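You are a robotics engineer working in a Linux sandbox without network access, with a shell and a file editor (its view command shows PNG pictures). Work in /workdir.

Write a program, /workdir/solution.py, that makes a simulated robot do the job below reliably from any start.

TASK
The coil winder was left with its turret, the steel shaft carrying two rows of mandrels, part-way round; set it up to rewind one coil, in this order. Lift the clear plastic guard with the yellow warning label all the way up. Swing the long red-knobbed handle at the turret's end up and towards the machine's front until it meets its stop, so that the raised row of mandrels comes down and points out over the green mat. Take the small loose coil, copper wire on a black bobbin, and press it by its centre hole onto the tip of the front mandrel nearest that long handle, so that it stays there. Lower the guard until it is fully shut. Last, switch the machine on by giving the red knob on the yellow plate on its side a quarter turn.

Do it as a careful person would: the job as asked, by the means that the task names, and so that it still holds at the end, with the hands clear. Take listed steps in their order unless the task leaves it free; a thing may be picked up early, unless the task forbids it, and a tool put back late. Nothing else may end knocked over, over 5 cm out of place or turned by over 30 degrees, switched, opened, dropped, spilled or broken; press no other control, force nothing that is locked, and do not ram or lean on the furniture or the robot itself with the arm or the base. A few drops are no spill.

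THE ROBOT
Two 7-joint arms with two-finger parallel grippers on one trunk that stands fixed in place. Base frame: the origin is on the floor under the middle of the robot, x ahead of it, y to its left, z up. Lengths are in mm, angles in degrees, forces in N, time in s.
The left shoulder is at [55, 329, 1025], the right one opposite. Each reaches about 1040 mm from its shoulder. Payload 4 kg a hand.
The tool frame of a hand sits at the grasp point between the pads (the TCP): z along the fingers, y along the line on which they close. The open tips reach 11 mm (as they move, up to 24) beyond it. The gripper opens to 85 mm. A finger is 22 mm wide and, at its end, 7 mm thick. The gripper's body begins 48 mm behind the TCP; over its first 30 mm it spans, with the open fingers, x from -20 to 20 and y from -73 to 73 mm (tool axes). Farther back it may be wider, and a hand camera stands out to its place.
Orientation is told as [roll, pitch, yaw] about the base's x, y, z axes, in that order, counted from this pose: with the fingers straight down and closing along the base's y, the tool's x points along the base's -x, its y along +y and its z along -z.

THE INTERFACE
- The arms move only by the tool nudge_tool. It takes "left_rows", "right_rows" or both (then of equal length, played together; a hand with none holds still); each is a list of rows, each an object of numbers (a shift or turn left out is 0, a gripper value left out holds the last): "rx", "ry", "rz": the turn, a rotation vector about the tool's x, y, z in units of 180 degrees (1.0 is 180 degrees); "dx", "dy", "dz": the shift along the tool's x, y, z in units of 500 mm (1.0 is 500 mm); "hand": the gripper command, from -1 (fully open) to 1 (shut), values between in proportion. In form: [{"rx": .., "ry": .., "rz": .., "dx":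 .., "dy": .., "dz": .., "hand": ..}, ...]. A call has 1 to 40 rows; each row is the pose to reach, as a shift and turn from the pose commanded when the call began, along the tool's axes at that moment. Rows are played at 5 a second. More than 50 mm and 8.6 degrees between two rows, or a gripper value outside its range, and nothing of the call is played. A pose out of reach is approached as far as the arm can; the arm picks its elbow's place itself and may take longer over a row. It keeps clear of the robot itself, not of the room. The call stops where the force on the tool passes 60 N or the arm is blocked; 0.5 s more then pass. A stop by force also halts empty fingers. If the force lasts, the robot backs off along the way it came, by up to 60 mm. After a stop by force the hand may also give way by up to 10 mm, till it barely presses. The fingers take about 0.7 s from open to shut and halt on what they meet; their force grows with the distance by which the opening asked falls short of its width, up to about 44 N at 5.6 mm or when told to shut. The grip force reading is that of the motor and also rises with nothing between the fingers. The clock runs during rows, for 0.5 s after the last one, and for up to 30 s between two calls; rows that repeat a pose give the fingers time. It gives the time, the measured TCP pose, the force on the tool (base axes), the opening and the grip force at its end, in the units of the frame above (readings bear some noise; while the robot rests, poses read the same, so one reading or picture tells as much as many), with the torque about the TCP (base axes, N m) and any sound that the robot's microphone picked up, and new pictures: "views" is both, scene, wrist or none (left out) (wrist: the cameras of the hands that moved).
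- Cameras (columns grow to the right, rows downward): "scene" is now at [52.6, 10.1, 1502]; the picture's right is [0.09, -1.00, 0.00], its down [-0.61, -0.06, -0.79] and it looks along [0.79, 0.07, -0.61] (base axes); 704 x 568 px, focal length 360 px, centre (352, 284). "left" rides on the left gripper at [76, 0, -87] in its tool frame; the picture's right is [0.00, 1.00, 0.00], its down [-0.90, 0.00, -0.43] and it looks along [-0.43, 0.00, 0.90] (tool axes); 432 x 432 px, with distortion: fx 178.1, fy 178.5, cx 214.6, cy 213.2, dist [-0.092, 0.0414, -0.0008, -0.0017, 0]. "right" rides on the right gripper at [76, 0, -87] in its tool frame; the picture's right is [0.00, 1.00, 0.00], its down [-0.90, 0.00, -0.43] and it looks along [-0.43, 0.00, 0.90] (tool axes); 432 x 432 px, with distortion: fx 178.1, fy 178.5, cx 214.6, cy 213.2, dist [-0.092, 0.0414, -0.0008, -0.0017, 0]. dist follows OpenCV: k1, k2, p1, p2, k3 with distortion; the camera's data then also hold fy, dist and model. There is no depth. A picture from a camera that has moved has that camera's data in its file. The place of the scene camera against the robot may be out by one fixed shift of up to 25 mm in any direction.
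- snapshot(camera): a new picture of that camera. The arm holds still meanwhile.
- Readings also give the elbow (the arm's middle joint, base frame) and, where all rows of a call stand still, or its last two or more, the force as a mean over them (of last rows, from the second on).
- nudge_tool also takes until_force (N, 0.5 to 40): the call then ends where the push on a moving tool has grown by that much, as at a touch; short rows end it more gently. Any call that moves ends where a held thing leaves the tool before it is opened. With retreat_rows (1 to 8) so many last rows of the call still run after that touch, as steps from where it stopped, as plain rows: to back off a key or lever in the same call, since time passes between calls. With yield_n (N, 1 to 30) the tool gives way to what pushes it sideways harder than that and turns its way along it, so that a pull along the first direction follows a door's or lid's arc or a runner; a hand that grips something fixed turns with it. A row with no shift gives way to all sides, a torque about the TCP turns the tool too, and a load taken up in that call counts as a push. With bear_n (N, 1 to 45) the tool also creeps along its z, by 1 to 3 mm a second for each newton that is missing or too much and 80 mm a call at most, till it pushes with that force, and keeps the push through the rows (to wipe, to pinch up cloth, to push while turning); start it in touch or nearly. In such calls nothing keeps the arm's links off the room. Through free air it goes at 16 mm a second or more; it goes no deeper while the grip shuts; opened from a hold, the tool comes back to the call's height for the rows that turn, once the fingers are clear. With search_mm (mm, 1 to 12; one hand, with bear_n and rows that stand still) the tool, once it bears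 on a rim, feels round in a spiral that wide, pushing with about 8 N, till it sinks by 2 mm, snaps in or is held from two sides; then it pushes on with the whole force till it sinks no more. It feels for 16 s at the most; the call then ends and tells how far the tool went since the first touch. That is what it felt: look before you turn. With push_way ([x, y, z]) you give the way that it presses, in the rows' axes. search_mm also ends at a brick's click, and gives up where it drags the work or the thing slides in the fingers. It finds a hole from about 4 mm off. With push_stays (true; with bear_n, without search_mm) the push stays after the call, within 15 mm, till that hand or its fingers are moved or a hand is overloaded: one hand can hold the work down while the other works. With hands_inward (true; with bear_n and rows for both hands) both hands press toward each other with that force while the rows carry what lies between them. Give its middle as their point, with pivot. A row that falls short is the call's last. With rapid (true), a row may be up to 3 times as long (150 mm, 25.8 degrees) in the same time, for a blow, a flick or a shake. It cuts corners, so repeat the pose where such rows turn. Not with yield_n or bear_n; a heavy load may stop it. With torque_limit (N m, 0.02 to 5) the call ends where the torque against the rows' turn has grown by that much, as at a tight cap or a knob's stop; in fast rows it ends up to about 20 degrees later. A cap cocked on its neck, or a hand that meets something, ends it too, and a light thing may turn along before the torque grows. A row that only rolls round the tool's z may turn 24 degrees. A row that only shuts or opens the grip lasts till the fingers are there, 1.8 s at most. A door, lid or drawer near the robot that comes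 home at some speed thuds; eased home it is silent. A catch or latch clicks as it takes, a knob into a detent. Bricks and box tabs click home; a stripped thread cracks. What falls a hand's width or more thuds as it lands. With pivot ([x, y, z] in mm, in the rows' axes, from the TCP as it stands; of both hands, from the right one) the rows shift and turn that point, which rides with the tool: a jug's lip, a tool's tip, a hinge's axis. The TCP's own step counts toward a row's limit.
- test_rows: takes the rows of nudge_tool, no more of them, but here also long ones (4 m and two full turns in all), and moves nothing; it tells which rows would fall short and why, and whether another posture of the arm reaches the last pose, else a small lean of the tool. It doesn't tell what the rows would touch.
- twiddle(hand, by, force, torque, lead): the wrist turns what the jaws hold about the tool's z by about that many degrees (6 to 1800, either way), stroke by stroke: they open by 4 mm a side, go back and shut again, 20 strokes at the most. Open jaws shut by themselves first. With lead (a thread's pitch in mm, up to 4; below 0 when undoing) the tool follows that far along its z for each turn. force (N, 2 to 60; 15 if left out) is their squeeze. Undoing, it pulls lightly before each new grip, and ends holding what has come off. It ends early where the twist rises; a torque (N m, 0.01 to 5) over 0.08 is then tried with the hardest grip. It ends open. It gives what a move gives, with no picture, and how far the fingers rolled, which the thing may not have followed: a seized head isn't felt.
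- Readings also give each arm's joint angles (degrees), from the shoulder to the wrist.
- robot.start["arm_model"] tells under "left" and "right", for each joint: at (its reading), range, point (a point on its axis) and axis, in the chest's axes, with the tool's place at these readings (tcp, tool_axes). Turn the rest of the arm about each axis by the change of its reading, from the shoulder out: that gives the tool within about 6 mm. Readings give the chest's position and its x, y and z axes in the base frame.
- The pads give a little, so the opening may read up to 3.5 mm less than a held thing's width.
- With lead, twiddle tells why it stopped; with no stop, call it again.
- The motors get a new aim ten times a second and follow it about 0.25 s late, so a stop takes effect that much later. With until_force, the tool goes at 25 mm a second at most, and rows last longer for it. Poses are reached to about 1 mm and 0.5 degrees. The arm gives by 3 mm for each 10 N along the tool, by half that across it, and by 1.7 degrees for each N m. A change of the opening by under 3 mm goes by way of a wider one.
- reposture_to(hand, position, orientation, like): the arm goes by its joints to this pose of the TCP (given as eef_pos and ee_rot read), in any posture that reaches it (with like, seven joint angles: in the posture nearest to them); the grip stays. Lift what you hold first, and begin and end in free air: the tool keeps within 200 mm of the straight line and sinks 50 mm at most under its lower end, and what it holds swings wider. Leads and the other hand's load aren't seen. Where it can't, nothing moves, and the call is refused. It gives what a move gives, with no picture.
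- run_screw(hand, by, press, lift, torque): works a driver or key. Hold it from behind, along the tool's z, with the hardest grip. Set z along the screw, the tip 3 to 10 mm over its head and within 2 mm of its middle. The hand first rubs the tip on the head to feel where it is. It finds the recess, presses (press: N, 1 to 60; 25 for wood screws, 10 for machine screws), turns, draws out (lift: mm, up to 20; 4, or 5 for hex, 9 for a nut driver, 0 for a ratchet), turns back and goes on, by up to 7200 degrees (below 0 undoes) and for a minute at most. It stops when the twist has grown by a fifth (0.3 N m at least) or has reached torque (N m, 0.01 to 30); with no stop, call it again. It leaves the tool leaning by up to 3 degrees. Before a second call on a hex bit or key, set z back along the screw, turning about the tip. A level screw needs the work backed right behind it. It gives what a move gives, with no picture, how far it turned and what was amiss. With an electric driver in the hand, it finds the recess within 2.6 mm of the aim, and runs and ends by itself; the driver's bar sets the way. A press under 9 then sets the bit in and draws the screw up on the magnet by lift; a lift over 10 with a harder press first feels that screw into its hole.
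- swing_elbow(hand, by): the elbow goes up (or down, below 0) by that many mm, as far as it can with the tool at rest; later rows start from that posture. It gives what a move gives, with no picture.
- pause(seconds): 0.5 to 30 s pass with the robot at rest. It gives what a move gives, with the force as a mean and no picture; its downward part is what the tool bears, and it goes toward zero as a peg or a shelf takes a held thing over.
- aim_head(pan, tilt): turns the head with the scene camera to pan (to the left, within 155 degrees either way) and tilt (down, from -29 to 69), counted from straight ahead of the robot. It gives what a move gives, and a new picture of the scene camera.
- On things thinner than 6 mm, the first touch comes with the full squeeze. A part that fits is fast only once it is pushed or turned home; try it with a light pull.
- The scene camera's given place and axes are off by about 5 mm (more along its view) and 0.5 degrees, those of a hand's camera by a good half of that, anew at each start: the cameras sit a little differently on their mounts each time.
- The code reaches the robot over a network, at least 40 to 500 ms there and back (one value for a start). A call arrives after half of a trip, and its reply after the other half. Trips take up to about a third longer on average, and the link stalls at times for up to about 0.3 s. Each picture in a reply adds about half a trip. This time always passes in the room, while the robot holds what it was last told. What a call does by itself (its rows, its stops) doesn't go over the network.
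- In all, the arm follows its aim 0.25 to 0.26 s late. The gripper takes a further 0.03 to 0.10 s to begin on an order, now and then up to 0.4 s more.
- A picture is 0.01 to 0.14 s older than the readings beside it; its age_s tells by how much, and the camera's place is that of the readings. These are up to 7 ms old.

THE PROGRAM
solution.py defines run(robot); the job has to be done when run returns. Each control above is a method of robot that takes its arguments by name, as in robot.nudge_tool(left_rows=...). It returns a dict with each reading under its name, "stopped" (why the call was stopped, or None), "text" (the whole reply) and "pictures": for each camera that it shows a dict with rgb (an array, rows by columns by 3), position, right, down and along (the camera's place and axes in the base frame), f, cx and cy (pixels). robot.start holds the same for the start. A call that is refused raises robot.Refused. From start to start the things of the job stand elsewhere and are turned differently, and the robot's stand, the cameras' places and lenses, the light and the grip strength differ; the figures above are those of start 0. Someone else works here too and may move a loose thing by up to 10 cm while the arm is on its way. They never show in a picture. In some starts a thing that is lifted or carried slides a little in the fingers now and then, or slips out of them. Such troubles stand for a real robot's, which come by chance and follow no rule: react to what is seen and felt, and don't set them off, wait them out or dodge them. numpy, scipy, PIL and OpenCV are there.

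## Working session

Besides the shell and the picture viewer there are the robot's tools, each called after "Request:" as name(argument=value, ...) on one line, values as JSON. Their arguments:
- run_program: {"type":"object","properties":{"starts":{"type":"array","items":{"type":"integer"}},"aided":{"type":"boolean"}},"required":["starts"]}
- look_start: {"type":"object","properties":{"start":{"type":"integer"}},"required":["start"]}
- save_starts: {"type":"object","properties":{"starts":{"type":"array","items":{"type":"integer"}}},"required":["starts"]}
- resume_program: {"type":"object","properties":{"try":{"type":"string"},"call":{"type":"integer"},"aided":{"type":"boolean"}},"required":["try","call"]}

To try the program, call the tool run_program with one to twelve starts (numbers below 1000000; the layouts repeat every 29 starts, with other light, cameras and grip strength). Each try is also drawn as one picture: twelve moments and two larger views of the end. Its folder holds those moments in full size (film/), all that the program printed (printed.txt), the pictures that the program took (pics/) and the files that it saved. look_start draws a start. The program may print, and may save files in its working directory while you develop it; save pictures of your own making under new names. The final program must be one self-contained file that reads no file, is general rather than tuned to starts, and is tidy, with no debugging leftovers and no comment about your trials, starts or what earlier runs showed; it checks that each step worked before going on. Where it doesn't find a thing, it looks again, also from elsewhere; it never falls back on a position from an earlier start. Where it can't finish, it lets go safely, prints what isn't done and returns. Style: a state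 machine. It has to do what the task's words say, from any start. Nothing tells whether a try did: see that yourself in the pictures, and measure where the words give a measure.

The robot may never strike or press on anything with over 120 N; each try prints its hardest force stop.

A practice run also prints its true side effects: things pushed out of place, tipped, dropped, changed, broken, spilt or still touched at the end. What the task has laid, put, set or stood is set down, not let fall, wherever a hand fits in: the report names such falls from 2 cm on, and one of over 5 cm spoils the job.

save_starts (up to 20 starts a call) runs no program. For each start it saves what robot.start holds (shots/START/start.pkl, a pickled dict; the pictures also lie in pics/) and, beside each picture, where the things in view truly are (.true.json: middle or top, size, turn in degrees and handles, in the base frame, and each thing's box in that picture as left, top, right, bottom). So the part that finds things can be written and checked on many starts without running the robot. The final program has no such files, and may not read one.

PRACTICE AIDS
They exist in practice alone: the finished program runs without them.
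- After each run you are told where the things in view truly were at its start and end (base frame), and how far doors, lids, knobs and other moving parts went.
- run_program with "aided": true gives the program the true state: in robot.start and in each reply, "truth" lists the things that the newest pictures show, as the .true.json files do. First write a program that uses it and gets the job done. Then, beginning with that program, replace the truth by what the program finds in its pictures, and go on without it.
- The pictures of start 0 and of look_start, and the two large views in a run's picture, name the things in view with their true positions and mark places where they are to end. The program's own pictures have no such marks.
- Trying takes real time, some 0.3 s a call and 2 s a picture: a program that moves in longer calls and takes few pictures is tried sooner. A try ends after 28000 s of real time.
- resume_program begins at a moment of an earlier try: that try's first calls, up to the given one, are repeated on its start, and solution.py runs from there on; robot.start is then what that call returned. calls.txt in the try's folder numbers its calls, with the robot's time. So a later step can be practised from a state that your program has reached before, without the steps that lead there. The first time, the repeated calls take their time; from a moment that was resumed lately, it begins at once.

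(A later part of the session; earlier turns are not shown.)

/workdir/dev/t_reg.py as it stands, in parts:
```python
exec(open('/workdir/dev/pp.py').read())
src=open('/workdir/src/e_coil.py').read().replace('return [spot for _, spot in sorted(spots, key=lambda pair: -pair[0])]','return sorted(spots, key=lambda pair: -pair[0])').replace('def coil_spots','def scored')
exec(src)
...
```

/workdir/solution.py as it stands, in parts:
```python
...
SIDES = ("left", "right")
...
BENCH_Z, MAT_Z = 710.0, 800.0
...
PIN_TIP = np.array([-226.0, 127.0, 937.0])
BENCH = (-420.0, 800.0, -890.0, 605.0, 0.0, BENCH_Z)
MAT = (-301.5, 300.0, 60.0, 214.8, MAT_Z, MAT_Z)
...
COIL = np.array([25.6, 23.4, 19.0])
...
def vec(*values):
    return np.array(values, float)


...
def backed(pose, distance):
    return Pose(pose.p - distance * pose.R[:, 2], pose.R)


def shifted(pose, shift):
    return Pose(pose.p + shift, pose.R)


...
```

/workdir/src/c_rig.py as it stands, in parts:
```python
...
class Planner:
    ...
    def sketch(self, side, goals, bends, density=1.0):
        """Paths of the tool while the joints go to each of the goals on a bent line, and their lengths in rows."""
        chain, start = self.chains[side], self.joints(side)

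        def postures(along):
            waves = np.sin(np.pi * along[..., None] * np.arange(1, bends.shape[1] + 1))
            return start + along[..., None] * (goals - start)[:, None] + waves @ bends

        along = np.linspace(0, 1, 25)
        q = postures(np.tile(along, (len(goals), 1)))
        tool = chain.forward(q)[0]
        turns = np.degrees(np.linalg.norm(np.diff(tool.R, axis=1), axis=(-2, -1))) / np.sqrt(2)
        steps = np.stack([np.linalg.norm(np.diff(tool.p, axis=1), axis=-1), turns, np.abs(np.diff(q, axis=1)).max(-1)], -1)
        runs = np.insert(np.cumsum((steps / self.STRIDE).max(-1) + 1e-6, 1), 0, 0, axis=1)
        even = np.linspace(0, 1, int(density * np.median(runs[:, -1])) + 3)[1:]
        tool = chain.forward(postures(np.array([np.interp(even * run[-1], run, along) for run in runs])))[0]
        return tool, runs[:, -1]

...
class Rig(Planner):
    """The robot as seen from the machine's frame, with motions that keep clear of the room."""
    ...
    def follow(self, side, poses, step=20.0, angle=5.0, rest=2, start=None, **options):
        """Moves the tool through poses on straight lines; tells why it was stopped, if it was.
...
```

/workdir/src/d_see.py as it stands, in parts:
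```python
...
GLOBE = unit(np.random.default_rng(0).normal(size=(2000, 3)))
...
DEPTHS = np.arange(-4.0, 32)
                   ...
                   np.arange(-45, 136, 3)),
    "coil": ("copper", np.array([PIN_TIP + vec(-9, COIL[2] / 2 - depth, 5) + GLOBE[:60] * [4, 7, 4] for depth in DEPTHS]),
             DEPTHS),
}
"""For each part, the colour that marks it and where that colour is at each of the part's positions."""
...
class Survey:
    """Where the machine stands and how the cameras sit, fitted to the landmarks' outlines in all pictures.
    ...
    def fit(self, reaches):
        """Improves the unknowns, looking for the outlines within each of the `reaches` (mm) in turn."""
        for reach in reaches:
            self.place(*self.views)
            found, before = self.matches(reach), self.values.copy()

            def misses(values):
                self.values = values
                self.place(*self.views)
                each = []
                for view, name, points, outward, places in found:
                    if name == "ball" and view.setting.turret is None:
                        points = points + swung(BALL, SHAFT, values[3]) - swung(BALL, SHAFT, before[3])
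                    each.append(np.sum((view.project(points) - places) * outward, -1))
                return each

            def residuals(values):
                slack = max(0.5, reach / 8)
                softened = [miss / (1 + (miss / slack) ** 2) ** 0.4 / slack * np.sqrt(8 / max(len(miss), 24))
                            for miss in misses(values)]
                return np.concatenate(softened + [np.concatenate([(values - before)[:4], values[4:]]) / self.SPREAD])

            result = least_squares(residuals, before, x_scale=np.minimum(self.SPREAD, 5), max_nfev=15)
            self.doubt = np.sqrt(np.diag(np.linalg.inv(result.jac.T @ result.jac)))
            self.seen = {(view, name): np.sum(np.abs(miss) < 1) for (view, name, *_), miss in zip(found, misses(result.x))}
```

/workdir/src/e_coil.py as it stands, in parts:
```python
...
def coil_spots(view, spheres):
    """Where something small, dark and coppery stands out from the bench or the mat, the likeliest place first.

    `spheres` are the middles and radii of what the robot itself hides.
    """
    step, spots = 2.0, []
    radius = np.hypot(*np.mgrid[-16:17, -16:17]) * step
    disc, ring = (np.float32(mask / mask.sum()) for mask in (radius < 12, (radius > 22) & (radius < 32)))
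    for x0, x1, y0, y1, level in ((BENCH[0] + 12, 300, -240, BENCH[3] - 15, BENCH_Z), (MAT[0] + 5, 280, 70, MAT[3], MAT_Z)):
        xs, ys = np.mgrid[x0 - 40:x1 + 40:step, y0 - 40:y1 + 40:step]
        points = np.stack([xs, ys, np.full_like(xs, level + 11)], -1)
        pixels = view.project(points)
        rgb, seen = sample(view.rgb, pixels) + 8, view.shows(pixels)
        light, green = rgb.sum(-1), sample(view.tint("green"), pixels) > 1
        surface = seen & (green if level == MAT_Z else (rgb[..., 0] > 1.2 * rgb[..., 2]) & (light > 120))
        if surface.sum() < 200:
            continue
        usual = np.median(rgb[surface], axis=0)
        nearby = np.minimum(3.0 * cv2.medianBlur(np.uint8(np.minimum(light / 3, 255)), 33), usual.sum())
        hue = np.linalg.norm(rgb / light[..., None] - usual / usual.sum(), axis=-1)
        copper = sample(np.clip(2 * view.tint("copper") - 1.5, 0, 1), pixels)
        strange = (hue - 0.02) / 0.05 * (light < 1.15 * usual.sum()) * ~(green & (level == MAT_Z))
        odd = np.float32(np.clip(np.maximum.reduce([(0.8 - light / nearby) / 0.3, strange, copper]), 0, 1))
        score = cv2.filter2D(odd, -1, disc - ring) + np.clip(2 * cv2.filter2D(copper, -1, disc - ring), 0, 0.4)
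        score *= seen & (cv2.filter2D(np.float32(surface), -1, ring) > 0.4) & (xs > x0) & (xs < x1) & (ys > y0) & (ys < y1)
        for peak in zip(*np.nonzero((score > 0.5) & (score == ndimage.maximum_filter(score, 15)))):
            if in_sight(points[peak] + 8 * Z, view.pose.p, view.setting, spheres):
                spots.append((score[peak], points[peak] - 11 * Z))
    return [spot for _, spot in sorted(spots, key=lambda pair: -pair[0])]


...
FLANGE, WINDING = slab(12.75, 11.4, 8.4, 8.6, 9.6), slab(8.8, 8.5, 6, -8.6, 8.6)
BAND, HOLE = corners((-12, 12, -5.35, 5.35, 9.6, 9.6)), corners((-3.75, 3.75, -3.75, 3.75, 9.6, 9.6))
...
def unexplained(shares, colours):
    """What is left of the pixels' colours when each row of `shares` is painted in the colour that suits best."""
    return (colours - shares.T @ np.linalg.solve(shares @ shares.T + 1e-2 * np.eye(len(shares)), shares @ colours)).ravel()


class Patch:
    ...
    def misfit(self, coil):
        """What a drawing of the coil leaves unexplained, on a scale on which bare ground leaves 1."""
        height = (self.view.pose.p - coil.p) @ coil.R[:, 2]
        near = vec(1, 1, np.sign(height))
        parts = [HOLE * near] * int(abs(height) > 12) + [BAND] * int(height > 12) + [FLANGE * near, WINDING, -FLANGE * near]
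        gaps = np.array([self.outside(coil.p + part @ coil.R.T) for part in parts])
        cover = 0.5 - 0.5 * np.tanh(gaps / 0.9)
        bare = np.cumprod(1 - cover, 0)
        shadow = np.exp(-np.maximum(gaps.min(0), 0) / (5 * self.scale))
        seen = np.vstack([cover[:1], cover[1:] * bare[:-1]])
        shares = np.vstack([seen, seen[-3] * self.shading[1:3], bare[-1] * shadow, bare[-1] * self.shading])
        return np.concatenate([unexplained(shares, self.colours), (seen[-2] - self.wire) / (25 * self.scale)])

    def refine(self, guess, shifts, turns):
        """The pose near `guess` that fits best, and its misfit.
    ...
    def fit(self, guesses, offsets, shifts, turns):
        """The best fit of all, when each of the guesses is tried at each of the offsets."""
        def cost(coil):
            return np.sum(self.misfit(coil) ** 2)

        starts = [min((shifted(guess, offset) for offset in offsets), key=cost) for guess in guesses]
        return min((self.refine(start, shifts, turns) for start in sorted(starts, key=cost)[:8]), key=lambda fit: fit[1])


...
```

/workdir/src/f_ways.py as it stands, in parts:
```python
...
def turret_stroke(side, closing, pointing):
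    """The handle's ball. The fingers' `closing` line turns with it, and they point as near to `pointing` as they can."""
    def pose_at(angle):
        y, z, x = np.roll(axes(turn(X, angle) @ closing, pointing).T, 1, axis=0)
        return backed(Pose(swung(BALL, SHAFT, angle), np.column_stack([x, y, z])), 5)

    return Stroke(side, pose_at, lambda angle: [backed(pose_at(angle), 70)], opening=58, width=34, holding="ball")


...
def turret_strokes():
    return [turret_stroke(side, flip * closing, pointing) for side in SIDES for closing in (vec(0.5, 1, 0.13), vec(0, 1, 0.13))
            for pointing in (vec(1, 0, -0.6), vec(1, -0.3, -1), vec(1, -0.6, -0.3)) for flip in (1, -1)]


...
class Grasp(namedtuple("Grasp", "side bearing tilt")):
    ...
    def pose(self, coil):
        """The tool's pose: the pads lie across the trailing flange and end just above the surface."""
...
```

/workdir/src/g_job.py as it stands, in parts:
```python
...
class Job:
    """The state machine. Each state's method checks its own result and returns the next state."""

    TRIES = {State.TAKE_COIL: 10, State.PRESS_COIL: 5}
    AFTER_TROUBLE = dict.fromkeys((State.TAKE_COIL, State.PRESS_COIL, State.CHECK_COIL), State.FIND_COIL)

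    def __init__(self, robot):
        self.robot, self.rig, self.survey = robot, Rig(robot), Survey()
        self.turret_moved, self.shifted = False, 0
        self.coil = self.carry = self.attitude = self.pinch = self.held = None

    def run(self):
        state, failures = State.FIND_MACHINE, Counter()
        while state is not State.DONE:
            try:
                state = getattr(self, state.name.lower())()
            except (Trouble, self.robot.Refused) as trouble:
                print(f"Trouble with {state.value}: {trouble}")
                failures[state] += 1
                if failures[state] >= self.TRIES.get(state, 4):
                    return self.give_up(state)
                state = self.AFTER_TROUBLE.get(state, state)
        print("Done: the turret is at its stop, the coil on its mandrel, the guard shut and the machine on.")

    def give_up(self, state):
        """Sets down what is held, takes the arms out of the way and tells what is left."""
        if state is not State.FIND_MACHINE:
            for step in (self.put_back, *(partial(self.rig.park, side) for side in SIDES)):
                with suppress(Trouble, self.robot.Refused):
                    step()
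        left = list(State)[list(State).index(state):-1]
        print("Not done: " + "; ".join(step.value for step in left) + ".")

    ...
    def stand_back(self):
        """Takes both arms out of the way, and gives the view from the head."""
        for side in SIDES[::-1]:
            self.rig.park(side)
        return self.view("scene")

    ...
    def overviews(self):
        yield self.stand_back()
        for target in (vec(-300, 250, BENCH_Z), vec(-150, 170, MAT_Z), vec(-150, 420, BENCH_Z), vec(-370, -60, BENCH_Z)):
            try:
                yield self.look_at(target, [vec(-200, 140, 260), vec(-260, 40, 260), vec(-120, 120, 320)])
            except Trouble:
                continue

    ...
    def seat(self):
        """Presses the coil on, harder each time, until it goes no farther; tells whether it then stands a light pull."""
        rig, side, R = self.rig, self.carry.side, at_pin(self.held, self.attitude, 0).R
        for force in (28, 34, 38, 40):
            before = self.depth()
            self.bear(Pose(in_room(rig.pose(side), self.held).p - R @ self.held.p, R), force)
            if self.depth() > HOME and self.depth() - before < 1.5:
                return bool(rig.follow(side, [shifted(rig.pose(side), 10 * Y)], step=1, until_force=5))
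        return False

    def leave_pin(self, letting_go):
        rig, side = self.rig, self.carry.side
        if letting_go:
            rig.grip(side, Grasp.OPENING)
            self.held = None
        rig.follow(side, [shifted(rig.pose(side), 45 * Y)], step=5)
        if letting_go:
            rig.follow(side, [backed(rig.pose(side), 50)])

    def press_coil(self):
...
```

```bash
cd /workdir && python3 - <<'E'
def sub(f,old,new):
    s=open(f).read(); assert s.count(old)==1,(f,old,s.count(old)); open(f,'w').write(s.replace(old,new))
sub('src/c_rig.py','''        steps = np.stack([np.linalg.norm(np.diff(tool.p, axis=1), axis=-1), turns, np.abs(np.diff(q, axis=1)).max(-1)], -1)
''','''        travels = np.linalg.norm(np.diff(tool.p, axis=1), axis=-1)
        steps = np.stack([travels, turns, np.abs(np.diff(q, axis=1)).max(-1)], -1)
''')
sub('src/d_see.py','''    "coil": ("copper", np.array([PIN_TIP + vec(-9, COIL[2] / 2 - depth, 5) + GLOBE[:60] * [4, 7, 4] for depth in DEPTHS]),
             DEPTHS),
''','''    "coil": ("copper", np.array([PIN_TIP + vec(-9, COIL[2] / 2 - depth, 5) + GLOBE[:60] * [4, 7, 4]
                                 for depth in DEPTHS]), DEPTHS),
''')
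sub('src/d_see.py','''            self.seen = {(view, name): np.sum(np.abs(miss) < 1) for (view, name, *_), miss in zip(found, misses(result.x))}
''','''            self.seen = {match[:2]: np.sum(np.abs(miss) < 1) for match, miss in zip(found, misses(result.x))}
''')
sub('src/e_coil.py','''    for x0, x1, y0, y1, level in ((BENCH[0] + 12, 300, -240, BENCH[3] - 15, BENCH_Z), (MAT[0] + 5, 280, 70, MAT[3], MAT_Z)):
''','''    areas = (BENCH[0] + 12, 300, -240, BENCH[3] - 15, BENCH_Z), (MAT[0] + 5, 280, 70, MAT[3], MAT_Z)
    for x0, x1, y0, y1, level in areas:
''')
sub('src/e_coil.py','''        score *= seen & (cv2.filter2D(np.float32(surface), -1, ring) > 0.4) & (xs > x0) & (xs < x1) & (ys > y0) & (ys < y1)
''','''        inside = (xs > x0) & (xs < x1) & (ys > y0) & (ys < y1)
        score *= seen & inside & (cv2.filter2D(np.float32(surface), -1, ring) > 0.4)
''')
sub('src/e_coil.py','''    return (colours - shares.T @ np.linalg.solve(shares @ shares.T + 1e-2 * np.eye(len(shares)), shares @ colours)).ravel()
''','''    paints = np.linalg.solve(shares @ shares.T + 1e-2 * np.eye(len(shares)), shares @ colours)
    return (colours - shares.T @ paints).ravel()
''')
sub('src/e_coil.py','''        parts = [HOLE * near] * int(abs(height) > 12) + [BAND] * int(height > 12) + [FLANGE * near, WINDING, -FLANGE * near]
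''','''        on_the_end = [HOLE * near] * int(abs(height) > 12) + [BAND] * int(height > 12)
        parts = on_the_end + [FLANGE * near, WINDING, -FLANGE * near]
''')
sub('src/e_coil.py','''        return min((self.refine(start, shifts, turns) for start in sorted(starts, key=cost)[:8]), key=lambda fit: fit[1])
''','''        fits = [self.refine(start, shifts, turns) for start in sorted(starts, key=cost)[:8]]
        return min(fits, key=lambda fit: fit[1])
''')
sub('src/f_ways.py','''"""The handle's ball. The fingers' `closing` line turns with it, and they point as near to `pointing` as they can."""''','''"""The handle's ball. The fingers' `closing` line turns with it; they point as near to `pointing` as they can."""''')
sub('src/f_ways.py','''    return [turret_stroke(side, flip * closing, pointing) for side in SIDES for closing in (vec(0.5, 1, 0.13), vec(0, 1, 0.13))
''','''    return [turret_stroke(side, flip * closing, pointing) for side in SIDES
            for closing in (vec(0.5, 1, 0.13), vec(0, 1, 0.13))
''')
sub('src/g_job.py','''        yield self.stand_back()
        for target in (vec(-300, 250, BENCH_Z), vec(-150, 170, MAT_Z), vec(-150, 420, BENCH_Z), vec(-370, -60, BENCH_Z)):
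''','''        """Views of the bench and the mat: from the head, and then from a hand."""
        yield self.stand_back()
        for target in vec((-300, 250, BENCH_Z), (-150, 170, MAT_Z), (-150, 420, BENCH_Z), (-370, -60, BENCH_Z)):
''')
sub('src/g_job.py','''"""Presses the coil on, harder each time, until it goes no farther; tells whether it then stands a light pull."""''','''"""Presses the coil on, harder each time, until it goes no farther; tells whether it stands a light pull."""''')
sub('src/g_job.py','''                return bool(rig.follow(side, [shifted(rig.pose(side), 10 * Y)], step=1, until_force=5))
        return False
''','''                break
        return bool(rig.follow(side, [shifted(rig.pose(side), 10 * Y)], step=1, until_force=5))
''')
sub('src/g_job.py','''        self.robot, self.rig, self.survey = robot, Rig(robot), Survey()
''','''        self.robot, self.rig, self.survey = robot, Rig(robot), Survey()
        self.troubles = (Trouble, robot.Refused, ValueError, cv2.error)
''')
sub('src/g_job.py','except (Trouble, self.robot.Refused) as trouble:','except self.troubles as trouble:')
sub('src/g_job.py','with suppress(Trouble, self.robot.Refused):','with suppress(*self.troubles):')
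sub('src/g_job.py','''    """The state machine. Each state's method checks its own result and returns the next state."""
''','''    """The state machine. Each state's method checks its own result and returns the next state.

    Of the coil it keeps: `coil`, its pose where it was last seen at rest; `held`, its pose in the hand that holds
    it, and `pinch`, that pose as it was picked up; `carry`, the way that it has come; `attitude`, how it goes on.
    """
''')
sub('src/g_job.py','''    def leave_pin(self, letting_go):
''','''    def leave_pin(self, letting_go):
        """Draws the hand back along the pin, with the coil or without it."""
''')
sub('src/g_job.py','''        rig.follow(side, [shifted(rig.pose(side), 45 * Y)], step=5)
        if letting_go:
            rig.follow(side, [backed(rig.pose(side), 50)])
''','''        off = shifted(rig.pose(side), 45 * Y)
        rig.follow(side, [off, backed(off, 50)] if letting_go else [off], step=5)
''')
E
./build.sh && awk 'length>120{print FILENAME": "FNR": "$0}' src/*.py; grep -nE "os\.|open\(|pickle|truth|print\(" solution.py; sed -n '/def put_back/,$p' solution.py
```

```text
1554 solution.py
1172:                print(f"Trouble with {state.value}: {trouble}")
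1177:        print("Done: the turret is at its stop, the coil on its mandrel, the guard shut and the machine on.")
1186:        print("Not done: " + "; ".join(step.value for step in left) + ".")
    def put_back(self):
        """Returns a coil that is held to where it was taken from."""
        if self.held is not None:
            rest, *way = self.carry.work
            self.rig.follow(self.carry.side, way[::-1], step=16)
            self.set_down(rest)

    def take_coil(self):
        ways = deliveries(self.coil) + (shifts(self.coil) if self.shifted < 3 else [])
        way = self.rig.begin(ways, lambda way: way.move(self.coil), ROOM["coil"])
        move = self.pick(way)
        if isinstance(way, Shift):
            self.shifted += 1
            self.take_along(move.work[1:])
            self.set_down(move.way_out[0])
            return State.FIND_COIL
        self.attitude, self.pinch = way.attitude(self.coil), self.held
        self.take_along(move.work[1:3])
        self.see_grip()
        self.take_along(move.work[3:])
        return State.PRESS_COIL

    # Pressing the coil on

    def depth(self):
        """How far the held coil is on the pin, going by the hand's pose."""
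        return PIN_TIP[1] + COIL[2] / 2 - in_room(self.rig.pose(self.carry.side), self.held).p[1]

    def bear(self, pose, force):
        """Pushes from this pose along the pin until the force is reached; the hand then eases off by itself."""
        way = [shifted(pose, -8 * Y), shifted(pose, -52 * Y)]
        self.rig.follow(self.carry.side, way, step=1.6, angle=2, rest=0, until_force=force)
        self.check_grip()

    def find_pin(self):
        """Feels for the pin with the coil's hole; tells whether the coil sank onto it."""
        rig, side, ready = self.rig, self.carry.side, at_pin(self.held, self.attitude, 8)
        for _ in range(2):
            rig.glide(side, [ready], step=8)
        self.bear(ready, 4)
        rim, way = min(self.depth(), 2), (-Y @ rig.pose(side).R).tolist()
        rig.call("nudge_tool", **{side + "_rows": [{}] * 4}, bear_n=22, push_way=way, search_mm=7)
        self.check_grip()
        return self.depth() > rim + 3

    def seat(self):
        """Presses the coil on, harder each time, until it goes no farther; tells whether it stands a light pull."""
        rig, side, R = self.rig, self.carry.side, at_pin(self.held, self.attitude, 0).R
        for force in (28, 34, 38, 40):
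            before = self.depth()
            self.bear(Pose(in_room(rig.pose(side), self.held).p - R @ self.held.p, R), force)
            if self.depth() > HOME and self.depth() - before < 1.5:
                break
        return bool(rig.follow(side, [shifted(rig.pose(side), 10 * Y)], step=1, until_force=5))

    def leave_pin(self, letting_go):
        """Draws the hand back along the pin, with the coil or without it."""
        rig, side = self.rig, self.carry.side
        if letting_go:
            rig.grip(side, Grasp.OPENING)
            self.held = None
        off = shifted(rig.pose(side), 45 * Y)
        rig.follow(side, [off, backed(off, 50)] if letting_go else [off], step=5)

    def press_coil(self):
        for _ in range(3):
            self.see_grip()
            fast = False
            try:
                fast = self.find_pin() and self.seat()
            finally:
                self.leave_pin(letting_go=fast or self.held is None)
            if fast:
                return State.CHECK_COIL
            self.check_grip()
        raise Trouble("the coil does not go onto the mandrel")

    def coil_depth(self):
        """How far the coil is seen to be on the pin, or None if it is not there; in doubt, a hand looks closely."""
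        depth = gauge([self.stand_back()], "coil")
        if depth is None or depth < HOME + 2:
            view = self.look_at(PIN_TIP, [vec(-210, 20, 90), vec(-220, 60, 60), vec(-170, 50, 170)], enough=25)
            self.learn(view)
            depth = gauge([view], "coil")
        return depth

    def press_again(self, depth):
        """Takes hold of a coil that is only part of the way on, as it was held before, and seats it."""
        rig, side = self.rig, self.carry.side
        near, hold = (at_pin(self.pinch, self.attitude, gap) for gap in (30, -depth))
        rig.begin([Move(side, [near], [hold], [], Grasp.OPENING, "coil")], lambda move: move, ROOM["coil"])
        try:
            rig.glide(side, [hold], step=5)
            rig.grip(side, 0)
            self.held = self.pinch
            self.seat()
            self.bear(rig.pose(side), 28)
        finally:
            self.leave_pin(letting_go=True)

    def check_coil(self):
        depth = self.coil_depth()
        if depth is not None and depth < HOME:
            self.press_again(depth)
            depth = self.coil_depth()
        if depth is None or depth < HOME:
            raise Trouble("the coil is not fast on the mandrel")
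        return State.SHUT_GUARD


def run(robot):
    Job(robot).run()
```

Request:
run_program(starts=[63,68,71,72,57,58,59,60,69,74,85,81])

```text
start 63: the program ran to its end; ended at 446 s after 166 calls; force stops 0; side effects: none; picture: runs/032_start63/film.png
truly, at the start (base frame, mm): clear winder guard middle [920.0, -41.0, 1077.0], turned to -0.0 degrees (shut 0.0, open 100.0); turret handle middle [908.0, 132.0, 972.0], turned to 80.0 degrees (shut 0.0, open 180.0); loosely wound reject coil middle [587.0, 258.0, 719.0], turned -153.0 degrees; sixth side A mandrel top [674.0, 185.0, 1083.0], turned -180.0 degrees; main switch middle [562.0, -175.0, 945.0], turned to 0.0 degrees (shut 0.0, open 90.0); sixth winding flyer middle [674.0, -44.0, 1007.0], turned to 0.0 degrees (shut 0.0, open 360.0)
truly, at the end (base frame, mm): clear winder guard middle [920.0, -41.0, 1077.0], turned to -0.0 degrees (shut 0.0, open 100.0); turret handle middle [908.0, 133.0, 973.0], turned to 0.0 degrees (shut 0.0, open 180.0); loosely wound reject coil middle [674.0, 252.0, 937.0], turned 180.0 degrees; sixth side A mandrel top [674.0, 252.0, 941.0], turned -180.0 degrees; main switch middle [562.0, -175.0, 945.0], turned to 90.0 degrees (shut 0.0, open 90.0); open tin of degreasing paste middle [-400.0, -620.0, 876.0], turned -180.0 degrees
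truly, parts that move: clear winder guard turns from 0 (shut) to 100 (open) degrees: -0 at the start, -0 to 100 on the way, -0 at the end; turret handle turns from 0 (shut) to 180 (open) degrees: 80 at the start, -0 to 80 on the way, 0 at the end; main switch turns from 0 (shut) to 90 (open) degrees: 0 at the start, 0 to 90 on the way, 90 at the end; sixth winding flyer turns from 0 (shut) to 360 (open) degrees: 0 at the start, 0 to 0 on the way, 0 at the end; fifth winding flyer turns from 0 (shut) to 360 (open) degrees: 0 at the start, 0 to 0 on the way, 0 at the end; fourth winding flyer turns from 0 (shut) to 360 (open) degrees: 0 at the start, 0 to 0 on the way, 0 at the end; third winding flyer turns from 0 (shut) to 360 (open) degrees: 0 at the start, 0 to 0 on the way, 0 at the end; second winding flyer turns from 0 (shut) to 360 (open) degrees: 0 at the start, 0 to 0 on the way, 0 at the end
Done: the turret is at its stop, the coil on its mandrel, the guard shut and the machine on.

start 68: the program ran to its end; ended at 512 s after 171 calls; force stops 0; side effects: none; picture: runs/032_start68/film.png
truly, at the start (base frame, mm): clear winder guard middle [621.0, -680.0, 1077.0], turned to -0.0 degrees (shut 0.0, open 100.0); turret handle middle [735.0, -548.0, 972.0], turned to 80.0 degrees (shut 0.0, open 180.0); loosely wound reject coil middle [699.0, -177.0, 719.0], turned 56.0 degrees; sixth side A mandrel top [607.0, -346.0, 1083.0], turned 135.0 degrees; main switch middle [273.0, -521.0, 945.0], turned to 0.0 degrees (shut 0.0, open 90.0); sixth winding flyer middle [446.0, -507.0, 1007.0], turned to 0.0 degrees (shut 0.0, open 360.0); fifth winding flyer middle [516.0, -578.0, 1007.0], turned to 0.0 degrees (shut 0.0, open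 360.0); coil winder cord middle [-33.0, -828.0, 779.0]; fourth winding flyer middle [587.0, -649.0, 1007.0], turned to 0.0 degrees (shut 0.0, open 360.0); coil winder plug middle [-161.0, -910.0, 950.0], turned 135.0 degrees; low wire spool middle [66.0, -887.0, 764.0], turned 10.0 degrees
truly, at the end (base frame, mm): clear winder guard middle [621.0, -680.0, 1077.0], turned to -0.0 degrees (shut 0.0, open 100.0); turret handle middle [736.0, -548.0, 973.0], turned to 0.0 degrees (shut 0.0, open 180.0); loosely wound reject coil middle [655.0, -299.0, 937.0], turned -124.0 degrees; sixth side A mandrel top [655.0, -298.0, 941.0], turned 135.0 degrees; main switch middle [273.0, -521.0, 945.0], turned to 90.0 degrees (shut 0.0, open 90.0); coil winder plug middle [-161.0, -910.0, 950.0], turned 135.0 degrees; coil winder cord middle [-33.0, -828.0, 779.0]
truly, parts that move: clear winder guard turns from 0 (shut) to 100 (open) degrees: -0 at the start, -0 to 100 on the way, -0 at the end; turret handle turns from 0 (shut) to 180 (open) degrees: 80 at the start, -0 to 80 on the way, 0 at the end; main switch turns from 0 (shut) to 90 (open) degrees: 0 at the start, 0 to 90 on the way, 90 at the end; sixth winding flyer turns from 0 (shut) to 360 (open) degrees: 0 at the start, 0 to 0 on the way, 0 at the end; fifth winding flyer turns from 0 (shut) to 360 (open) degrees: 0 at the start, 0 to 0 on the way, 0 at the end; fourth winding flyer turns from 0 (shut) to 360 (open) degrees: 0 at the start, 0 to 0 on the way, 0 at the end; third winding flyer turns from 0 (shut) to 360 (open) degrees: 0 at the start, 0 to 0 on the way, 0 at the end; second winding flyer turns from 0 (shut) to 360 (open) degrees: 0 at the start, 0 to 0 on the way, 0 at the end
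Done: the turret is at its stop, the coil on its mandrel, the guard shut and the machine on.

start 71: the program ran to its end; ended at 339 s after 134 calls; force stops 0; side effects: none; picture: runs/032_start71/film.png
truly, at the start (base frame, mm): clear winder guard middle [551.0, -750.0, 1077.0], turned to -0.0 degrees (shut 0.0, open 100.0); turret handle middle [665.0, -619.0, 972.0], turned to 80.0 degrees (shut 0.0, open 180.0); loosely wound reject coil middle [686.0, -181.0, 719.0], turned 6.0 degrees; sixth side A mandrel top [536.0, -417.0, 1083.0], turned 135.0 degrees; main switch middle [203.0, -592.0, 945.0], turned to 0.0 degrees (shut 0.0, open 90.0); sixth winding flyer middle [375.0, -578.0, 1007.0], turned to 0.0 degrees (shut 0.0, open 360.0); fifth winding flyer middle [446.0, -649.0, 1007.0], turned to 0.0 degrees (shut 0.0, open 360.0); fourth winding flyer middle [516.0, -719.0, 1007.0], turned to 0.0 degrees (shut 0.0, open 360.0); empty bobbin middle [431.0, -545.0, 832.0], turned -46.0 degrees; empty bobbin middle [472.0, -556.0, 831.0], turned -32.0 degrees; empty bobbin middle [469.0, -593.0, 809.0], turned -110.0 degrees
truly, at the end (base frame, mm): clear winder guard middle [551.0, -750.0, 1077.0], turned to -0.0 degrees (shut 0.0, open 100.0); turret handle middle [665.0, -618.0, 973.0], turned to 0.3 degrees (shut 0.0, open 180.0); loosely wound reject coil middle [584.0, -369.0, 938.0], turned 18.0 degrees; sixth side A mandrel top [584.0, -369.0, 942.0], turned 135.0 degrees; main switch middle [203.0, -592.0, 945.0], turned to 90.0 degrees (shut 0.0, open 90.0); coil winder plug middle [-231.0, -981.0, 950.0], turned 135.0 degrees; coil winder cord middle [-103.0, -898.0, 779.0]
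truly, parts that move: clear winder guard turns from 0 (shut) to 100 (open) degrees: -0 at the start, -0 to 100 on the way, -0 at the end; turret handle turns from 0 (shut) to 180 (open) degrees: 80 at the start, -0 to 81 on the way, 0.3 at the end; main switch turns from 0 (shut) to 90 (open) degrees: 0 at the start, 0 to 90 on the way, 90 at the end; sixth winding flyer turns from 0 (shut) to 360 (open) degrees: 0 at the start, 0 to 0 on the way, 0 at the end; fifth winding flyer turns from 0 (shut) to 360 (open) degrees: 0 at the start, 0 to 0 on the way, 0 at the end; fourth winding flyer turns from 0 (shut) to 360 (open) degrees: 0 at the start, 0 to 0 on the way, 0 at the end; third winding flyer turns from 0 (shut) to 360 (open) degrees: 0 at the start, 0 to 0 on the way, 0 at the end; second winding flyer turns from 0 (shut) to 360 (open) degrees: 0 at the start, 0 to 0 on the way, 0 at the end
Done: the turret is at its stop, the coil on its mandrel, the guard shut and the machine on.

start 72: the program ran to its end; ended at 458 s after 166 calls; force stops 0; side effects: none; picture: runs/032_start72/film.png
truly, at the start (base frame, mm): clear winder guard middle [920.0, -91.0, 1077.0], turned to -0.0 degrees (shut 0.0, open 100.0); turret handle middle [908.0, 82.0, 972.0], turned to 80.0 degrees (shut 0.0, open 180.0); loosely wound reject coil middle [588.0, 253.0, 719.0], turned 55.0 degrees; sixth side A mandrel top [674.0, 135.0, 1083.0], turned -180.0 degrees; main switch middle [562.0, -225.0, 945.0], turned to 0.0 degrees (shut 0.0, open 90.0); sixth winding flyer middle [674.0, -94.0, 1007.0], turned to 0.0 degrees (shut 0.0, open 360.0)
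truly, at the end (base frame, mm): clear winder guard middle [920.0, -91.0, 1077.0], turned to -0.0 degrees (shut 0.0, open 100.0); turret handle middle [908.0, 83.0, 973.0], turned to 0.1 degrees (shut 0.0, open 180.0); loosely wound reject coil middle [674.0, 202.0, 937.0], turned -92.0 degrees; sixth side A mandrel top [674.0, 202.0, 941.0], turned -180.0 degrees; main switch middle [562.0, -225.0, 945.0], turned to 90.0 degrees (shut 0.0, open 90.0); open tin of degreasing paste middle [-400.0, -670.0, 876.0], turned -180.0 degrees
truly, parts that move: clear winder guard turns from 0 (shut) to 100 (open) degrees: -0 at the start, -0 to 100 on the way, -0 at the end; turret handle turns from 0 (shut) to 180 (open) degrees: 80 at the start, -0 to 80 on the way, 0.1 at the end; main switch turns from 0 (shut) to 90 (open) degrees: 0 at the start, 0 to 90 on the way, 90 at the end; sixth winding flyer turns from 0 (shut) to 360 (open) degrees: 0 at the start, 0 to 0 on the way, 0 at the end; fifth winding flyer turns from 0 (shut) to 360 (open) degrees: 0 at the start, 0 to 0 on the way, 0 at the end; fourth winding flyer turns from 0 (shut) to 360 (open) degrees: 0 at the start, 0 to 0 on the way, 0 at the end; third winding flyer turns from 0 (shut) to 360 (open) degrees: 0 at the start, 0 to 0 on the way, 0 at the end; second winding flyer turns from 0 (shut) to 360 (open) degrees: 0 at the start, 0 to 0 on the way, 0 at the end
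Done: the turret is at its stop, the coil on its mandrel, the guard shut and the machine on.

start 57: the program ran to its end; ended at 384 s after 143 calls; force stops 0; side effects: none; picture: runs/032_start57/film.png
truly, at the start (base frame, mm): clear winder guard middle [970.0, -91.0, 1077.0], turned to -0.0 degrees (shut 0.0, open 100.0); turret handle middle [958.0, 82.0, 972.0], turned to 80.0 degrees (shut 0.0, open 180.0); loosely wound reject coil middle [662.0, 413.0, 719.0], turned -32.0 degrees; sixth side A mandrel top [724.0, 135.0, 1083.0], turned -180.0 degrees; main switch middle [612.0, -225.0, 945.0], turned to 0.0 degrees (shut 0.0, open 90.0); sixth winding flyer middle [724.0, -94.0, 1007.0], turned to 0.0 degrees (shut 0.0, open 360.0)
truly, at the end (base frame, mm): clear winder guard middle [970.0, -91.0, 1077.0], turned to -0.0 degrees (shut 0.0, open 100.0); turret handle middle [958.0, 83.0, 973.0], turned to 0.0 degrees (shut 0.0, open 180.0); loosely wound reject coil middle [724.0, 201.0, 937.0], turned 0.0 degrees; sixth side A mandrel top [724.0, 202.0, 941.0], turned -180.0 degrees; main switch middle [612.0, -225.0, 945.0], turned to 90.0 degrees (shut 0.0, open 90.0); open tin of degreasing paste middle [-350.0, -670.0, 876.0], turned -180.0 degrees
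truly, parts that move: clear winder guard turns from 0 (shut) to 100 (open) degrees: -0 at the start, -0 to 100 on the way, -0 at the end; turret handle turns from 0 (shut) to 180 (open) degrees: 80 at the start, -0 to 80 on the way, 0 at the end; main switch turns from 0 (shut) to 90 (open) degrees: 0 at the start, 0 to 90 on the way, 90 at the end; sixth winding flyer turns from 0 (shut) to 360 (open) degrees: 0 at the start, 0 to 0 on the way, 0 at the end; fifth winding flyer turns from 0 (shut) to 360 (open) degrees: 0 at the start, 0 to 0 on the way, 0 at the end; fourth winding flyer turns from 0 (shut) to 360 (open) degrees: 0 at the start, 0 to 0 on the way, 0 at the end; third winding flyer turns from 0 (shut) to 360 (open) degrees: 0 at the start, 0 to 0 on the way, 0 at the end; second winding flyer turns from 0 (shut) to 360 (open) degrees: 0 at the start, 0 to 0 on the way, 0 at the end
Done: the turret is at its stop, the coil on its mandrel, the guard shut and the machine on.

start 58: the program ran to its end; ended at 344 s after 138 calls; force stops 0; side effects: none; picture: runs/032_start58/film.png
truly, at the start (base frame, mm): clear winder guard middle [920.0, -141.0, 1077.0], turned to -0.0 degrees (shut 0.0, open 100.0); turret handle middle [908.0, 32.0, 972.0], turned to 80.0 degrees (shut 0.0, open 180.0); loosely wound reject coil middle [624.0, 438.0, 719.0], turned 118.0 degrees; sixth side A mandrel top [674.0, 85.0, 1083.0], turned -180.0 degrees; main switch middle [562.0, -275.0, 945.0], turned to 0.0 degrees (shut 0.0, open 90.0); sixth winding flyer middle [674.0, -144.0, 1007.0], turned to 0.0 degrees (shut 0.0, open 360.0)
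truly, at the end (base frame, mm): clear winder guard middle [920.0, -141.0, 1077.0], turned to -0.0 degrees (shut 0.0, open 100.0); turret handle middle [908.0, 33.0, 973.0], turned to 0.0 degrees (shut 0.0, open 180.0); loosely wound reject coil middle [674.0, 152.0, 937.0], turned -88.0 degrees; sixth side A mandrel top [674.0, 152.0, 941.0], turned -180.0 degrees; main switch middle [562.0, -275.0, 945.0], turned to 89.3 degrees (shut 0.0, open 90.0)
truly, parts that move: clear winder guard turns from 0 (shut) to 100 (open) degrees: -0 at the start, -0 to 100 on the way, -0 at the end; turret handle turns from 0 (shut) to 180 (open) degrees: 80 at the start, 0 to 80 on the way, 0 at the end; main switch turns from 0 (shut) to 90 (open) degrees: 0 at the start, 0 to 90 on the way, 89.3 at the end; sixth winding flyer turns from 0 (shut) to 360 (open) degrees: 0 at the start, 0 to 0 on the way, 0 at the end; fifth winding flyer turns from 0 (shut) to 360 (open) degrees: 0 at the start, 0 to 0 on the way, 0 at the end; fourth winding flyer turns from 0 (shut) to 360 (open) degrees: 0 at the start, 0 to 0 on the way, 0 at the end; third winding flyer turns from 0 (shut) to 360 (open) degrees: 0 at the start, 0 to 0 on the way, 0 at the end; second winding flyer turns from 0 (shut) to 360 (open) degrees: 0 at the start, 0 to 0 on the way, 0 at the end
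Done: the turret is at its stop, the coil on its mandrel, the guard shut and the machine on.

start 59: the program ran to its end; ended at 350 s after 140 calls; force stops 0; side effects: none; picture: runs/032_start59/film.png
truly, at the start (base frame, mm): clear winder guard middle [970.0, -141.0, 1077.0], turned to -0.0 degrees (shut 0.0, open 100.0); turret handle middle [958.0, 32.0, 972.0], turned to 80.0 degrees (shut 0.0, open 180.0); loosely wound reject coil middle [670.0, 414.0, 719.0], turned 51.0 degrees; sixth side A mandrel top [724.0, 85.0, 1083.0], turned -180.0 degrees; main switch middle [612.0, -275.0, 945.0], turned to 0.0 degrees (shut 0.0, open 90.0); sixth winding flyer middle [724.0, -144.0, 1007.0], turned to 0.0 degrees (shut 0.0, open 360.0)
truly, at the end (base frame, mm): clear winder guard middle [970.0, -141.0, 1077.0], turned to -0.0 degrees (shut 0.0, open 100.0); turret handle middle [958.0, 33.0, 973.0], turned to 0.0 degrees (shut 0.0, open 180.0); loosely wound reject coil middle [724.0, 152.0, 937.0], turned 85.0 degrees; sixth side A mandrel top [724.0, 152.0, 941.0], turned -180.0 degrees; main switch middle [612.0, -275.0, 945.0], turned to 90.0 degrees (shut 0.0, open 90.0)
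truly, parts that move: clear winder guard turns from 0 (shut) to 100 (open) degrees: -0 at the start, -0 to 100 on the way, -0 at the end; turret handle turns from 0 (shut) to 180 (open) degrees: 80 at the start, -0 to 80 on the way, 0 at the end; main switch turns from 0 (shut) to 90 (open) degrees: 0 at the start, 0 to 90 on the way, 90 at the end; sixth winding flyer turns from 0 (shut) to 360 (open) degrees: 0 at the start, 0 to 0 on the way, 0 at the end; fifth winding flyer turns from 0 (shut) to 360 (open) degrees: 0 at the start, 0 to 0 on the way, 0 at the end; fourth winding flyer turns from 0 (shut) to 360 (open) degrees: 0 at the start, 0 to 0 on the way, 0 at the end; third winding flyer turns from 0 (shut) to 360 (open) degrees: 0 at the start, 0 to 0 on the way, 0 at the end; second winding flyer turns from 0 (shut) to 360 (open) degrees: 0 at the start, 0 to 0 on the way, 0 at the end
Done: the turret is at its stop, the coil on its mandrel, the guard shut and the machine on.

start 60: the program ran to its end; ended at 445 s after 144 calls; force stops 0; side effects: none; picture: runs/032_start60/film.png
truly, at the start (base frame, mm): clear winder guard middle [920.0, -91.0, 1077.0], turned to -0.0 degrees (shut 0.0, open 100.0); turret handle middle [908.0, 82.0, 972.0], turned to 80.0 degrees (shut 0.0, open 180.0); loosely wound reject coil middle [617.0, 316.0, 719.0], turned 43.0 degrees; sixth side A mandrel top [674.0, 135.0, 1083.0], turned -180.0 degrees; main switch middle [562.0, -225.0, 945.0], turned to 0.0 degrees (shut 0.0, open 90.0); sixth winding flyer middle [674.0, -94.0, 1007.0], turned to 0.0 degrees (shut 0.0, open 360.0)
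truly, at the end (base frame, mm): clear winder guard middle [920.0, -91.0, 1077.0], turned to -0.0 degrees (shut 0.0, open 100.0); turret handle middle [908.0, 83.0, 973.0], turned to 0.0 degrees (shut 0.0, open 180.0); loosely wound reject coil middle [674.0, 201.0, 937.0], turned -89.0 degrees; sixth side A mandrel top [674.0, 202.0, 941.0], turned -180.0 degrees; main switch middle [562.0, -225.0, 945.0], turned to 90.0 degrees (shut 0.0, open 90.0); open tin of degreasing paste middle [-400.0, -670.0, 876.0], turned -180.0 degrees
truly, parts that move: clear winder guard turns from 0 (shut) to 100 (open) degrees: -0 at the start, -0 to 100 on the way, -0 at the end; turret handle turns from 0 (shut) to 180 (open) degrees: 80 at the start, -0 to 80.1 on the way, 0 at the end; main switch turns from 0 (shut) to 90 (open) degrees: 0 at the start, 0 to 90 on the way, 90 at the end; sixth winding flyer turns from 0 (shut) to 360 (open) degrees: 0 at the start, 0 to 0 on the way, 0 at the end; fifth winding flyer turns from 0 (shut) to 360 (open) degrees: 0 at the start, 0 to 0 on the way, 0 at the end; fourth winding flyer turns from 0 (shut) to 360 (open) degrees: 0 at the start, 0 to 0 on the way, 0 at the end; third winding flyer turns from 0 (shut) to 360 (open) degrees: 0 at the start, 0 to 0 on the way, 0 at the end; second winding flyer turns from 0 (shut) to 360 (open) degrees: 0 at the start, 0 to 0 on the way, 0 at the end
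Done: the turret is at its stop, the coil on its mandrel, the guard shut and the machine on.

start 69: the program ran to its end; ended at 397 s after 140 calls; force stops 0; side effects: none; picture: runs/032_start69/film.png
truly, at the start (base frame, mm): clear winder guard middle [970.0, -91.0, 1077.0], turned to -0.0 degrees (shut 0.0, open 100.0); turret handle middle [958.0, 82.0, 972.0], turned to 80.0 degrees (shut 0.0, open 180.0); loosely wound reject coil middle [673.0, 409.0, 719.0], turned 140.0 degrees; sixth side A mandrel top [724.0, 135.0, 1083.0], turned -180.0 degrees; main switch middle [612.0, -225.0, 945.0], turned to 0.0 degrees (shut 0.0, open 90.0); sixth winding flyer middle [724.0, -94.0, 1007.0], turned to 0.0 degrees (shut 0.0, open 360.0)
truly, at the end (base frame, mm): clear winder guard middle [970.0, -91.0, 1077.0], turned to -0.0 degrees (shut 0.0, open 100.0); turret handle middle [958.0, 83.0, 973.0], turned to 0.0 degrees (shut 0.0, open 180.0); loosely wound reject coil middle [724.0, 201.0, 937.0], turned 180.0 degrees; sixth side A mandrel top [724.0, 202.0, 941.0], turned -180.0 degrees; main switch middle [612.0, -225.0, 945.0], turned to 90.0 degrees (shut 0.0, open 90.0); open tin of degreasing paste middle [-350.0, -670.0, 876.0], turned -180.0 degrees
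truly, parts that move: clear winder guard turns from 0 (shut) to 100 (open) degrees: -0 at the start, -0 to 100 on the way, -0 at the end; turret handle turns from 0 (shut) to 180 (open) degrees: 80 at the start, -0 to 80 on the way, 0 at the end; main switch turns from 0 (shut) to 90 (open) degrees: 0 at the start, 0 to 90 on the way, 90 at the end; sixth winding flyer turns from 0 (shut) to 360 (open) degrees: 0 at the start, 0 to 0 on the way, 0 at the end; fifth winding flyer turns from 0 (shut) to 360 (open) degrees: 0 at the start, 0 to 0 on the way, 0 at the end; fourth winding flyer turns from 0 (shut) to 360 (open) degrees: 0 at the start, 0 to 0 on the way, 0 at the end; third winding flyer turns from 0 (shut) to 360 (open) degrees: 0 at the start, 0 to 0 on the way, 0 at the end; second winding flyer turns from 0 (shut) to 360 (open) degrees: 0 at the start, 0 to 0 on the way, 0 at the end
Done: the turret is at its stop, the coil on its mandrel, the guard shut and the machine on.

start 74: the program ran to its end; ended at 409 s after 138 calls; force stops 0; side effects: none; picture: runs/032_start74/film.png
truly, at the start (base frame, mm): clear winder guard middle [970.0, -41.0, 1077.0], turned to -0.0 degrees (shut 0.0, open 100.0); turret handle middle [958.0, 132.0, 972.0], turned to 80.0 degrees (shut 0.0, open 180.0); loosely wound reject coil middle [643.0, 361.0, 719.0], turned 5.0 degrees; sixth side A mandrel top [724.0, 185.0, 1083.0], turned -180.0 degrees; main switch middle [612.0, -175.0, 945.0], turned to 0.0 degrees (shut 0.0, open 90.0)
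truly, at the end (base frame, mm): clear winder guard middle [970.0, -41.0, 1077.0], turned to -0.0 degrees (shut 0.0, open 100.0); turret handle middle [958.0, 133.0, 973.0], turned to 0.1 degrees (shut 0.0, open 180.0); loosely wound reject coil middle [724.0, 251.0, 937.0], turned 0.0 degrees; sixth side A mandrel top [724.0, 252.0, 941.0], turned -180.0 degrees; main switch middle [612.0, -175.0, 945.0], turned to 90.0 degrees (shut 0.0, open 90.0); open tin of degreasing paste middle [-350.0, -620.0, 876.0], turned -180.0 degrees; oil can middle [-610.0, -580.0, 953.0], turned -160.0 degrees
truly, parts that move: clear winder guard turns from 0 (shut) to 100 (open) degrees: -0 at the start, -0 to 100 on the way, -0 at the end; turret handle turns from 0 (shut) to 180 (open) degrees: 80 at the start, -0 to 80 on the way, 0.1 at the end; main switch turns from 0 (shut) to 90 (open) degrees: 0 at the start, 0 to 90 on the way, 90 at the end; sixth winding flyer turns from 0 (shut) to 360 (open) degrees: 0 at the start, 0 to 0 on the way, 0 at the end; fifth winding flyer turns from 0 (shut) to 360 (open) degrees: 0 at the start, 0 to 0 on the way, 0 at the end; fourth winding flyer turns from 0 (shut) to 360 (open) degrees: 0 at the start, 0 to 0 on the way, 0 at the end; third winding flyer turns from 0 (shut) to 360 (open) degrees: 0 at the start, 0 to 0 on the way, 0 at the end; second winding flyer turns from 0 (shut) to 360 (open) degrees: 0 at the start, 0 to 0 on the way, 0 at the end
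Done: the turret is at its stop, the coil on its mandrel, the guard shut and the machine on.

start 85: the program ran to its end; ended at 391 s after 146 calls; force stops 0; side effects: none; picture: runs/032_start85/film.png
truly, at the start (base frame, mm): clear winder guard middle [970.0, -141.0, 1077.0], turned to -0.0 degrees (shut 0.0, open 100.0); turret handle middle [958.0, 32.0, 972.0], turned to 80.0 degrees (shut 0.0, open 180.0); loosely wound reject coil middle [638.0, 227.0, 719.0], turned 103.0 degrees; sixth side A mandrel top [724.0, 85.0, 1083.0], turned -180.0 degrees; main switch middle [612.0, -275.0, 945.0], turned to 0.0 degrees (shut 0.0, open 90.0); sixth winding flyer middle [724.0, -144.0, 1007.0], turned to 0.0 degrees (shut 0.0, open 360.0)
truly, at the end (base frame, mm): clear winder guard middle [970.0, -141.0, 1077.0], turned to -0.0 degrees (shut 0.0, open 100.0); turret handle middle [958.0, 33.0, 973.0], turned to 0.0 degrees (shut 0.0, open 180.0); loosely wound reject coil middle [724.0, 152.0, 937.0], turned 84.0 degrees; sixth side A mandrel top [724.0, 152.0, 941.0], turned -180.0 degrees; main switch middle [612.0, -275.0, 945.0], turned to 90.0 degrees (shut 0.0, open 90.0)
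truly, parts that move: clear winder guard turns from 0 (shut) to 100 (open) degrees: -0 at the start, -0 to 100 on the way, -0 at the end; turret handle turns from 0 (shut) to 180 (open) degrees: 80 at the start, -0 to 80.7 on the way, 0 at the end; main switch turns from 0 (shut) to 90 (open) degrees: 0 at the start, 0 to 90 on the way, 90 at the end; sixth winding flyer turns from 0 (shut) to 360 (open) degrees: 0 at the start, 0 to 0 on the way, 0 at the end; fifth winding flyer turns from 0 (shut) to 360 (open) degrees: 0 at the start, 0 to 0 on the way, 0 at the end; fourth winding flyer turns from 0 (shut) to 360 (open) degrees: 0 at the start, 0 to 0 on the way, 0 at the end; third winding flyer turns from 0 (shut) to 360 (open) degrees: 0 at the start, 0 to 0 on the way, 0 at the end; second winding flyer turns from 0 (shut) to 360 (open) degrees: 0 at the start, 0 to 0 on the way, 0 at the end
Done: the turret is at its stop, the coil on its mandrel, the guard shut and the machine on.

start 81: the program ran to its end; ended at 366 s after 140 calls; force stops 0; side effects: none; picture: runs/032_start81/film.png
truly, at the start (base frame, mm): clear winder guard middle [970.0, -91.0, 1077.0], turned to -0.0 degrees (shut 0.0, open 100.0); turret handle middle [958.0, 82.0, 972.0], turned to 80.0 degrees (shut 0.0, open 180.0); loosely wound reject coil middle [640.0, 497.0, 719.0], turned 139.0 degrees; sixth side A mandrel top [724.0, 135.0, 1083.0], turned -180.0 degrees; main switch middle [612.0, -225.0, 945.0], turned to 0.0 degrees (shut 0.0, open 90.0); sixth winding flyer middle [724.0, -94.0, 1007.0], turned to 0.0 degrees (shut 0.0, open 360.0)
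truly, at the end (base frame, mm): clear winder guard middle [970.0, -91.0, 1077.0], turned to -0.0 degrees (shut 0.0, open 100.0); turret handle middle [958.0, 83.0, 973.0], turned to 0.0 degrees (shut 0.0, open 180.0); loosely wound reject coil middle [724.0, 201.0, 937.0], turned 180.0 degrees; sixth side A mandrel top [724.0, 202.0, 941.0], turned -180.0 degrees; main switch middle [612.0, -225.0, 945.0], turned to 90.0 degrees (shut 0.0, open 90.0); open tin of degreasing paste middle [-350.0, -670.0, 876.0], turned -180.0 degrees
truly, parts that move: clear winder guard turns from 0 (shut) to 100 (open) degrees: -0 at the start, -0 to 100 on the way, -0 at the end; turret handle turns from 0 (shut) to 180 (open) degrees: 80 at the start, -0 to 80 on the way, 0 at the end; main switch turns from 0 (shut) to 90 (open) degrees: 0 at the start, 0 to 90 on the way, 90 at the end; sixth winding flyer turns from 0 (shut) to 360 (open) degrees: 0 at the start, 0 to 0 on the way, 0 at the end; fifth winding flyer turns from 0 (shut) to 360 (open) degrees: 0 at the start, 0 to 0 on the way, 0 at the end; fourth winding flyer turns from 0 (shut) to 360 (open) degrees: 0 at the start, 0 to 0 on the way, 0 at the end; third winding flyer turns from 0 (shut) to 360 (open) degrees: 0 at the start, 0 to 0 on the way, 0 at the end; second winding flyer turns from 0 (shut) to 360 (open) degrees: 0 at the start, 0 to 0 on the way, 0 at the end
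Done: the turret is at its stop, the coil on its mandrel, the guard shut and the machine on.
```

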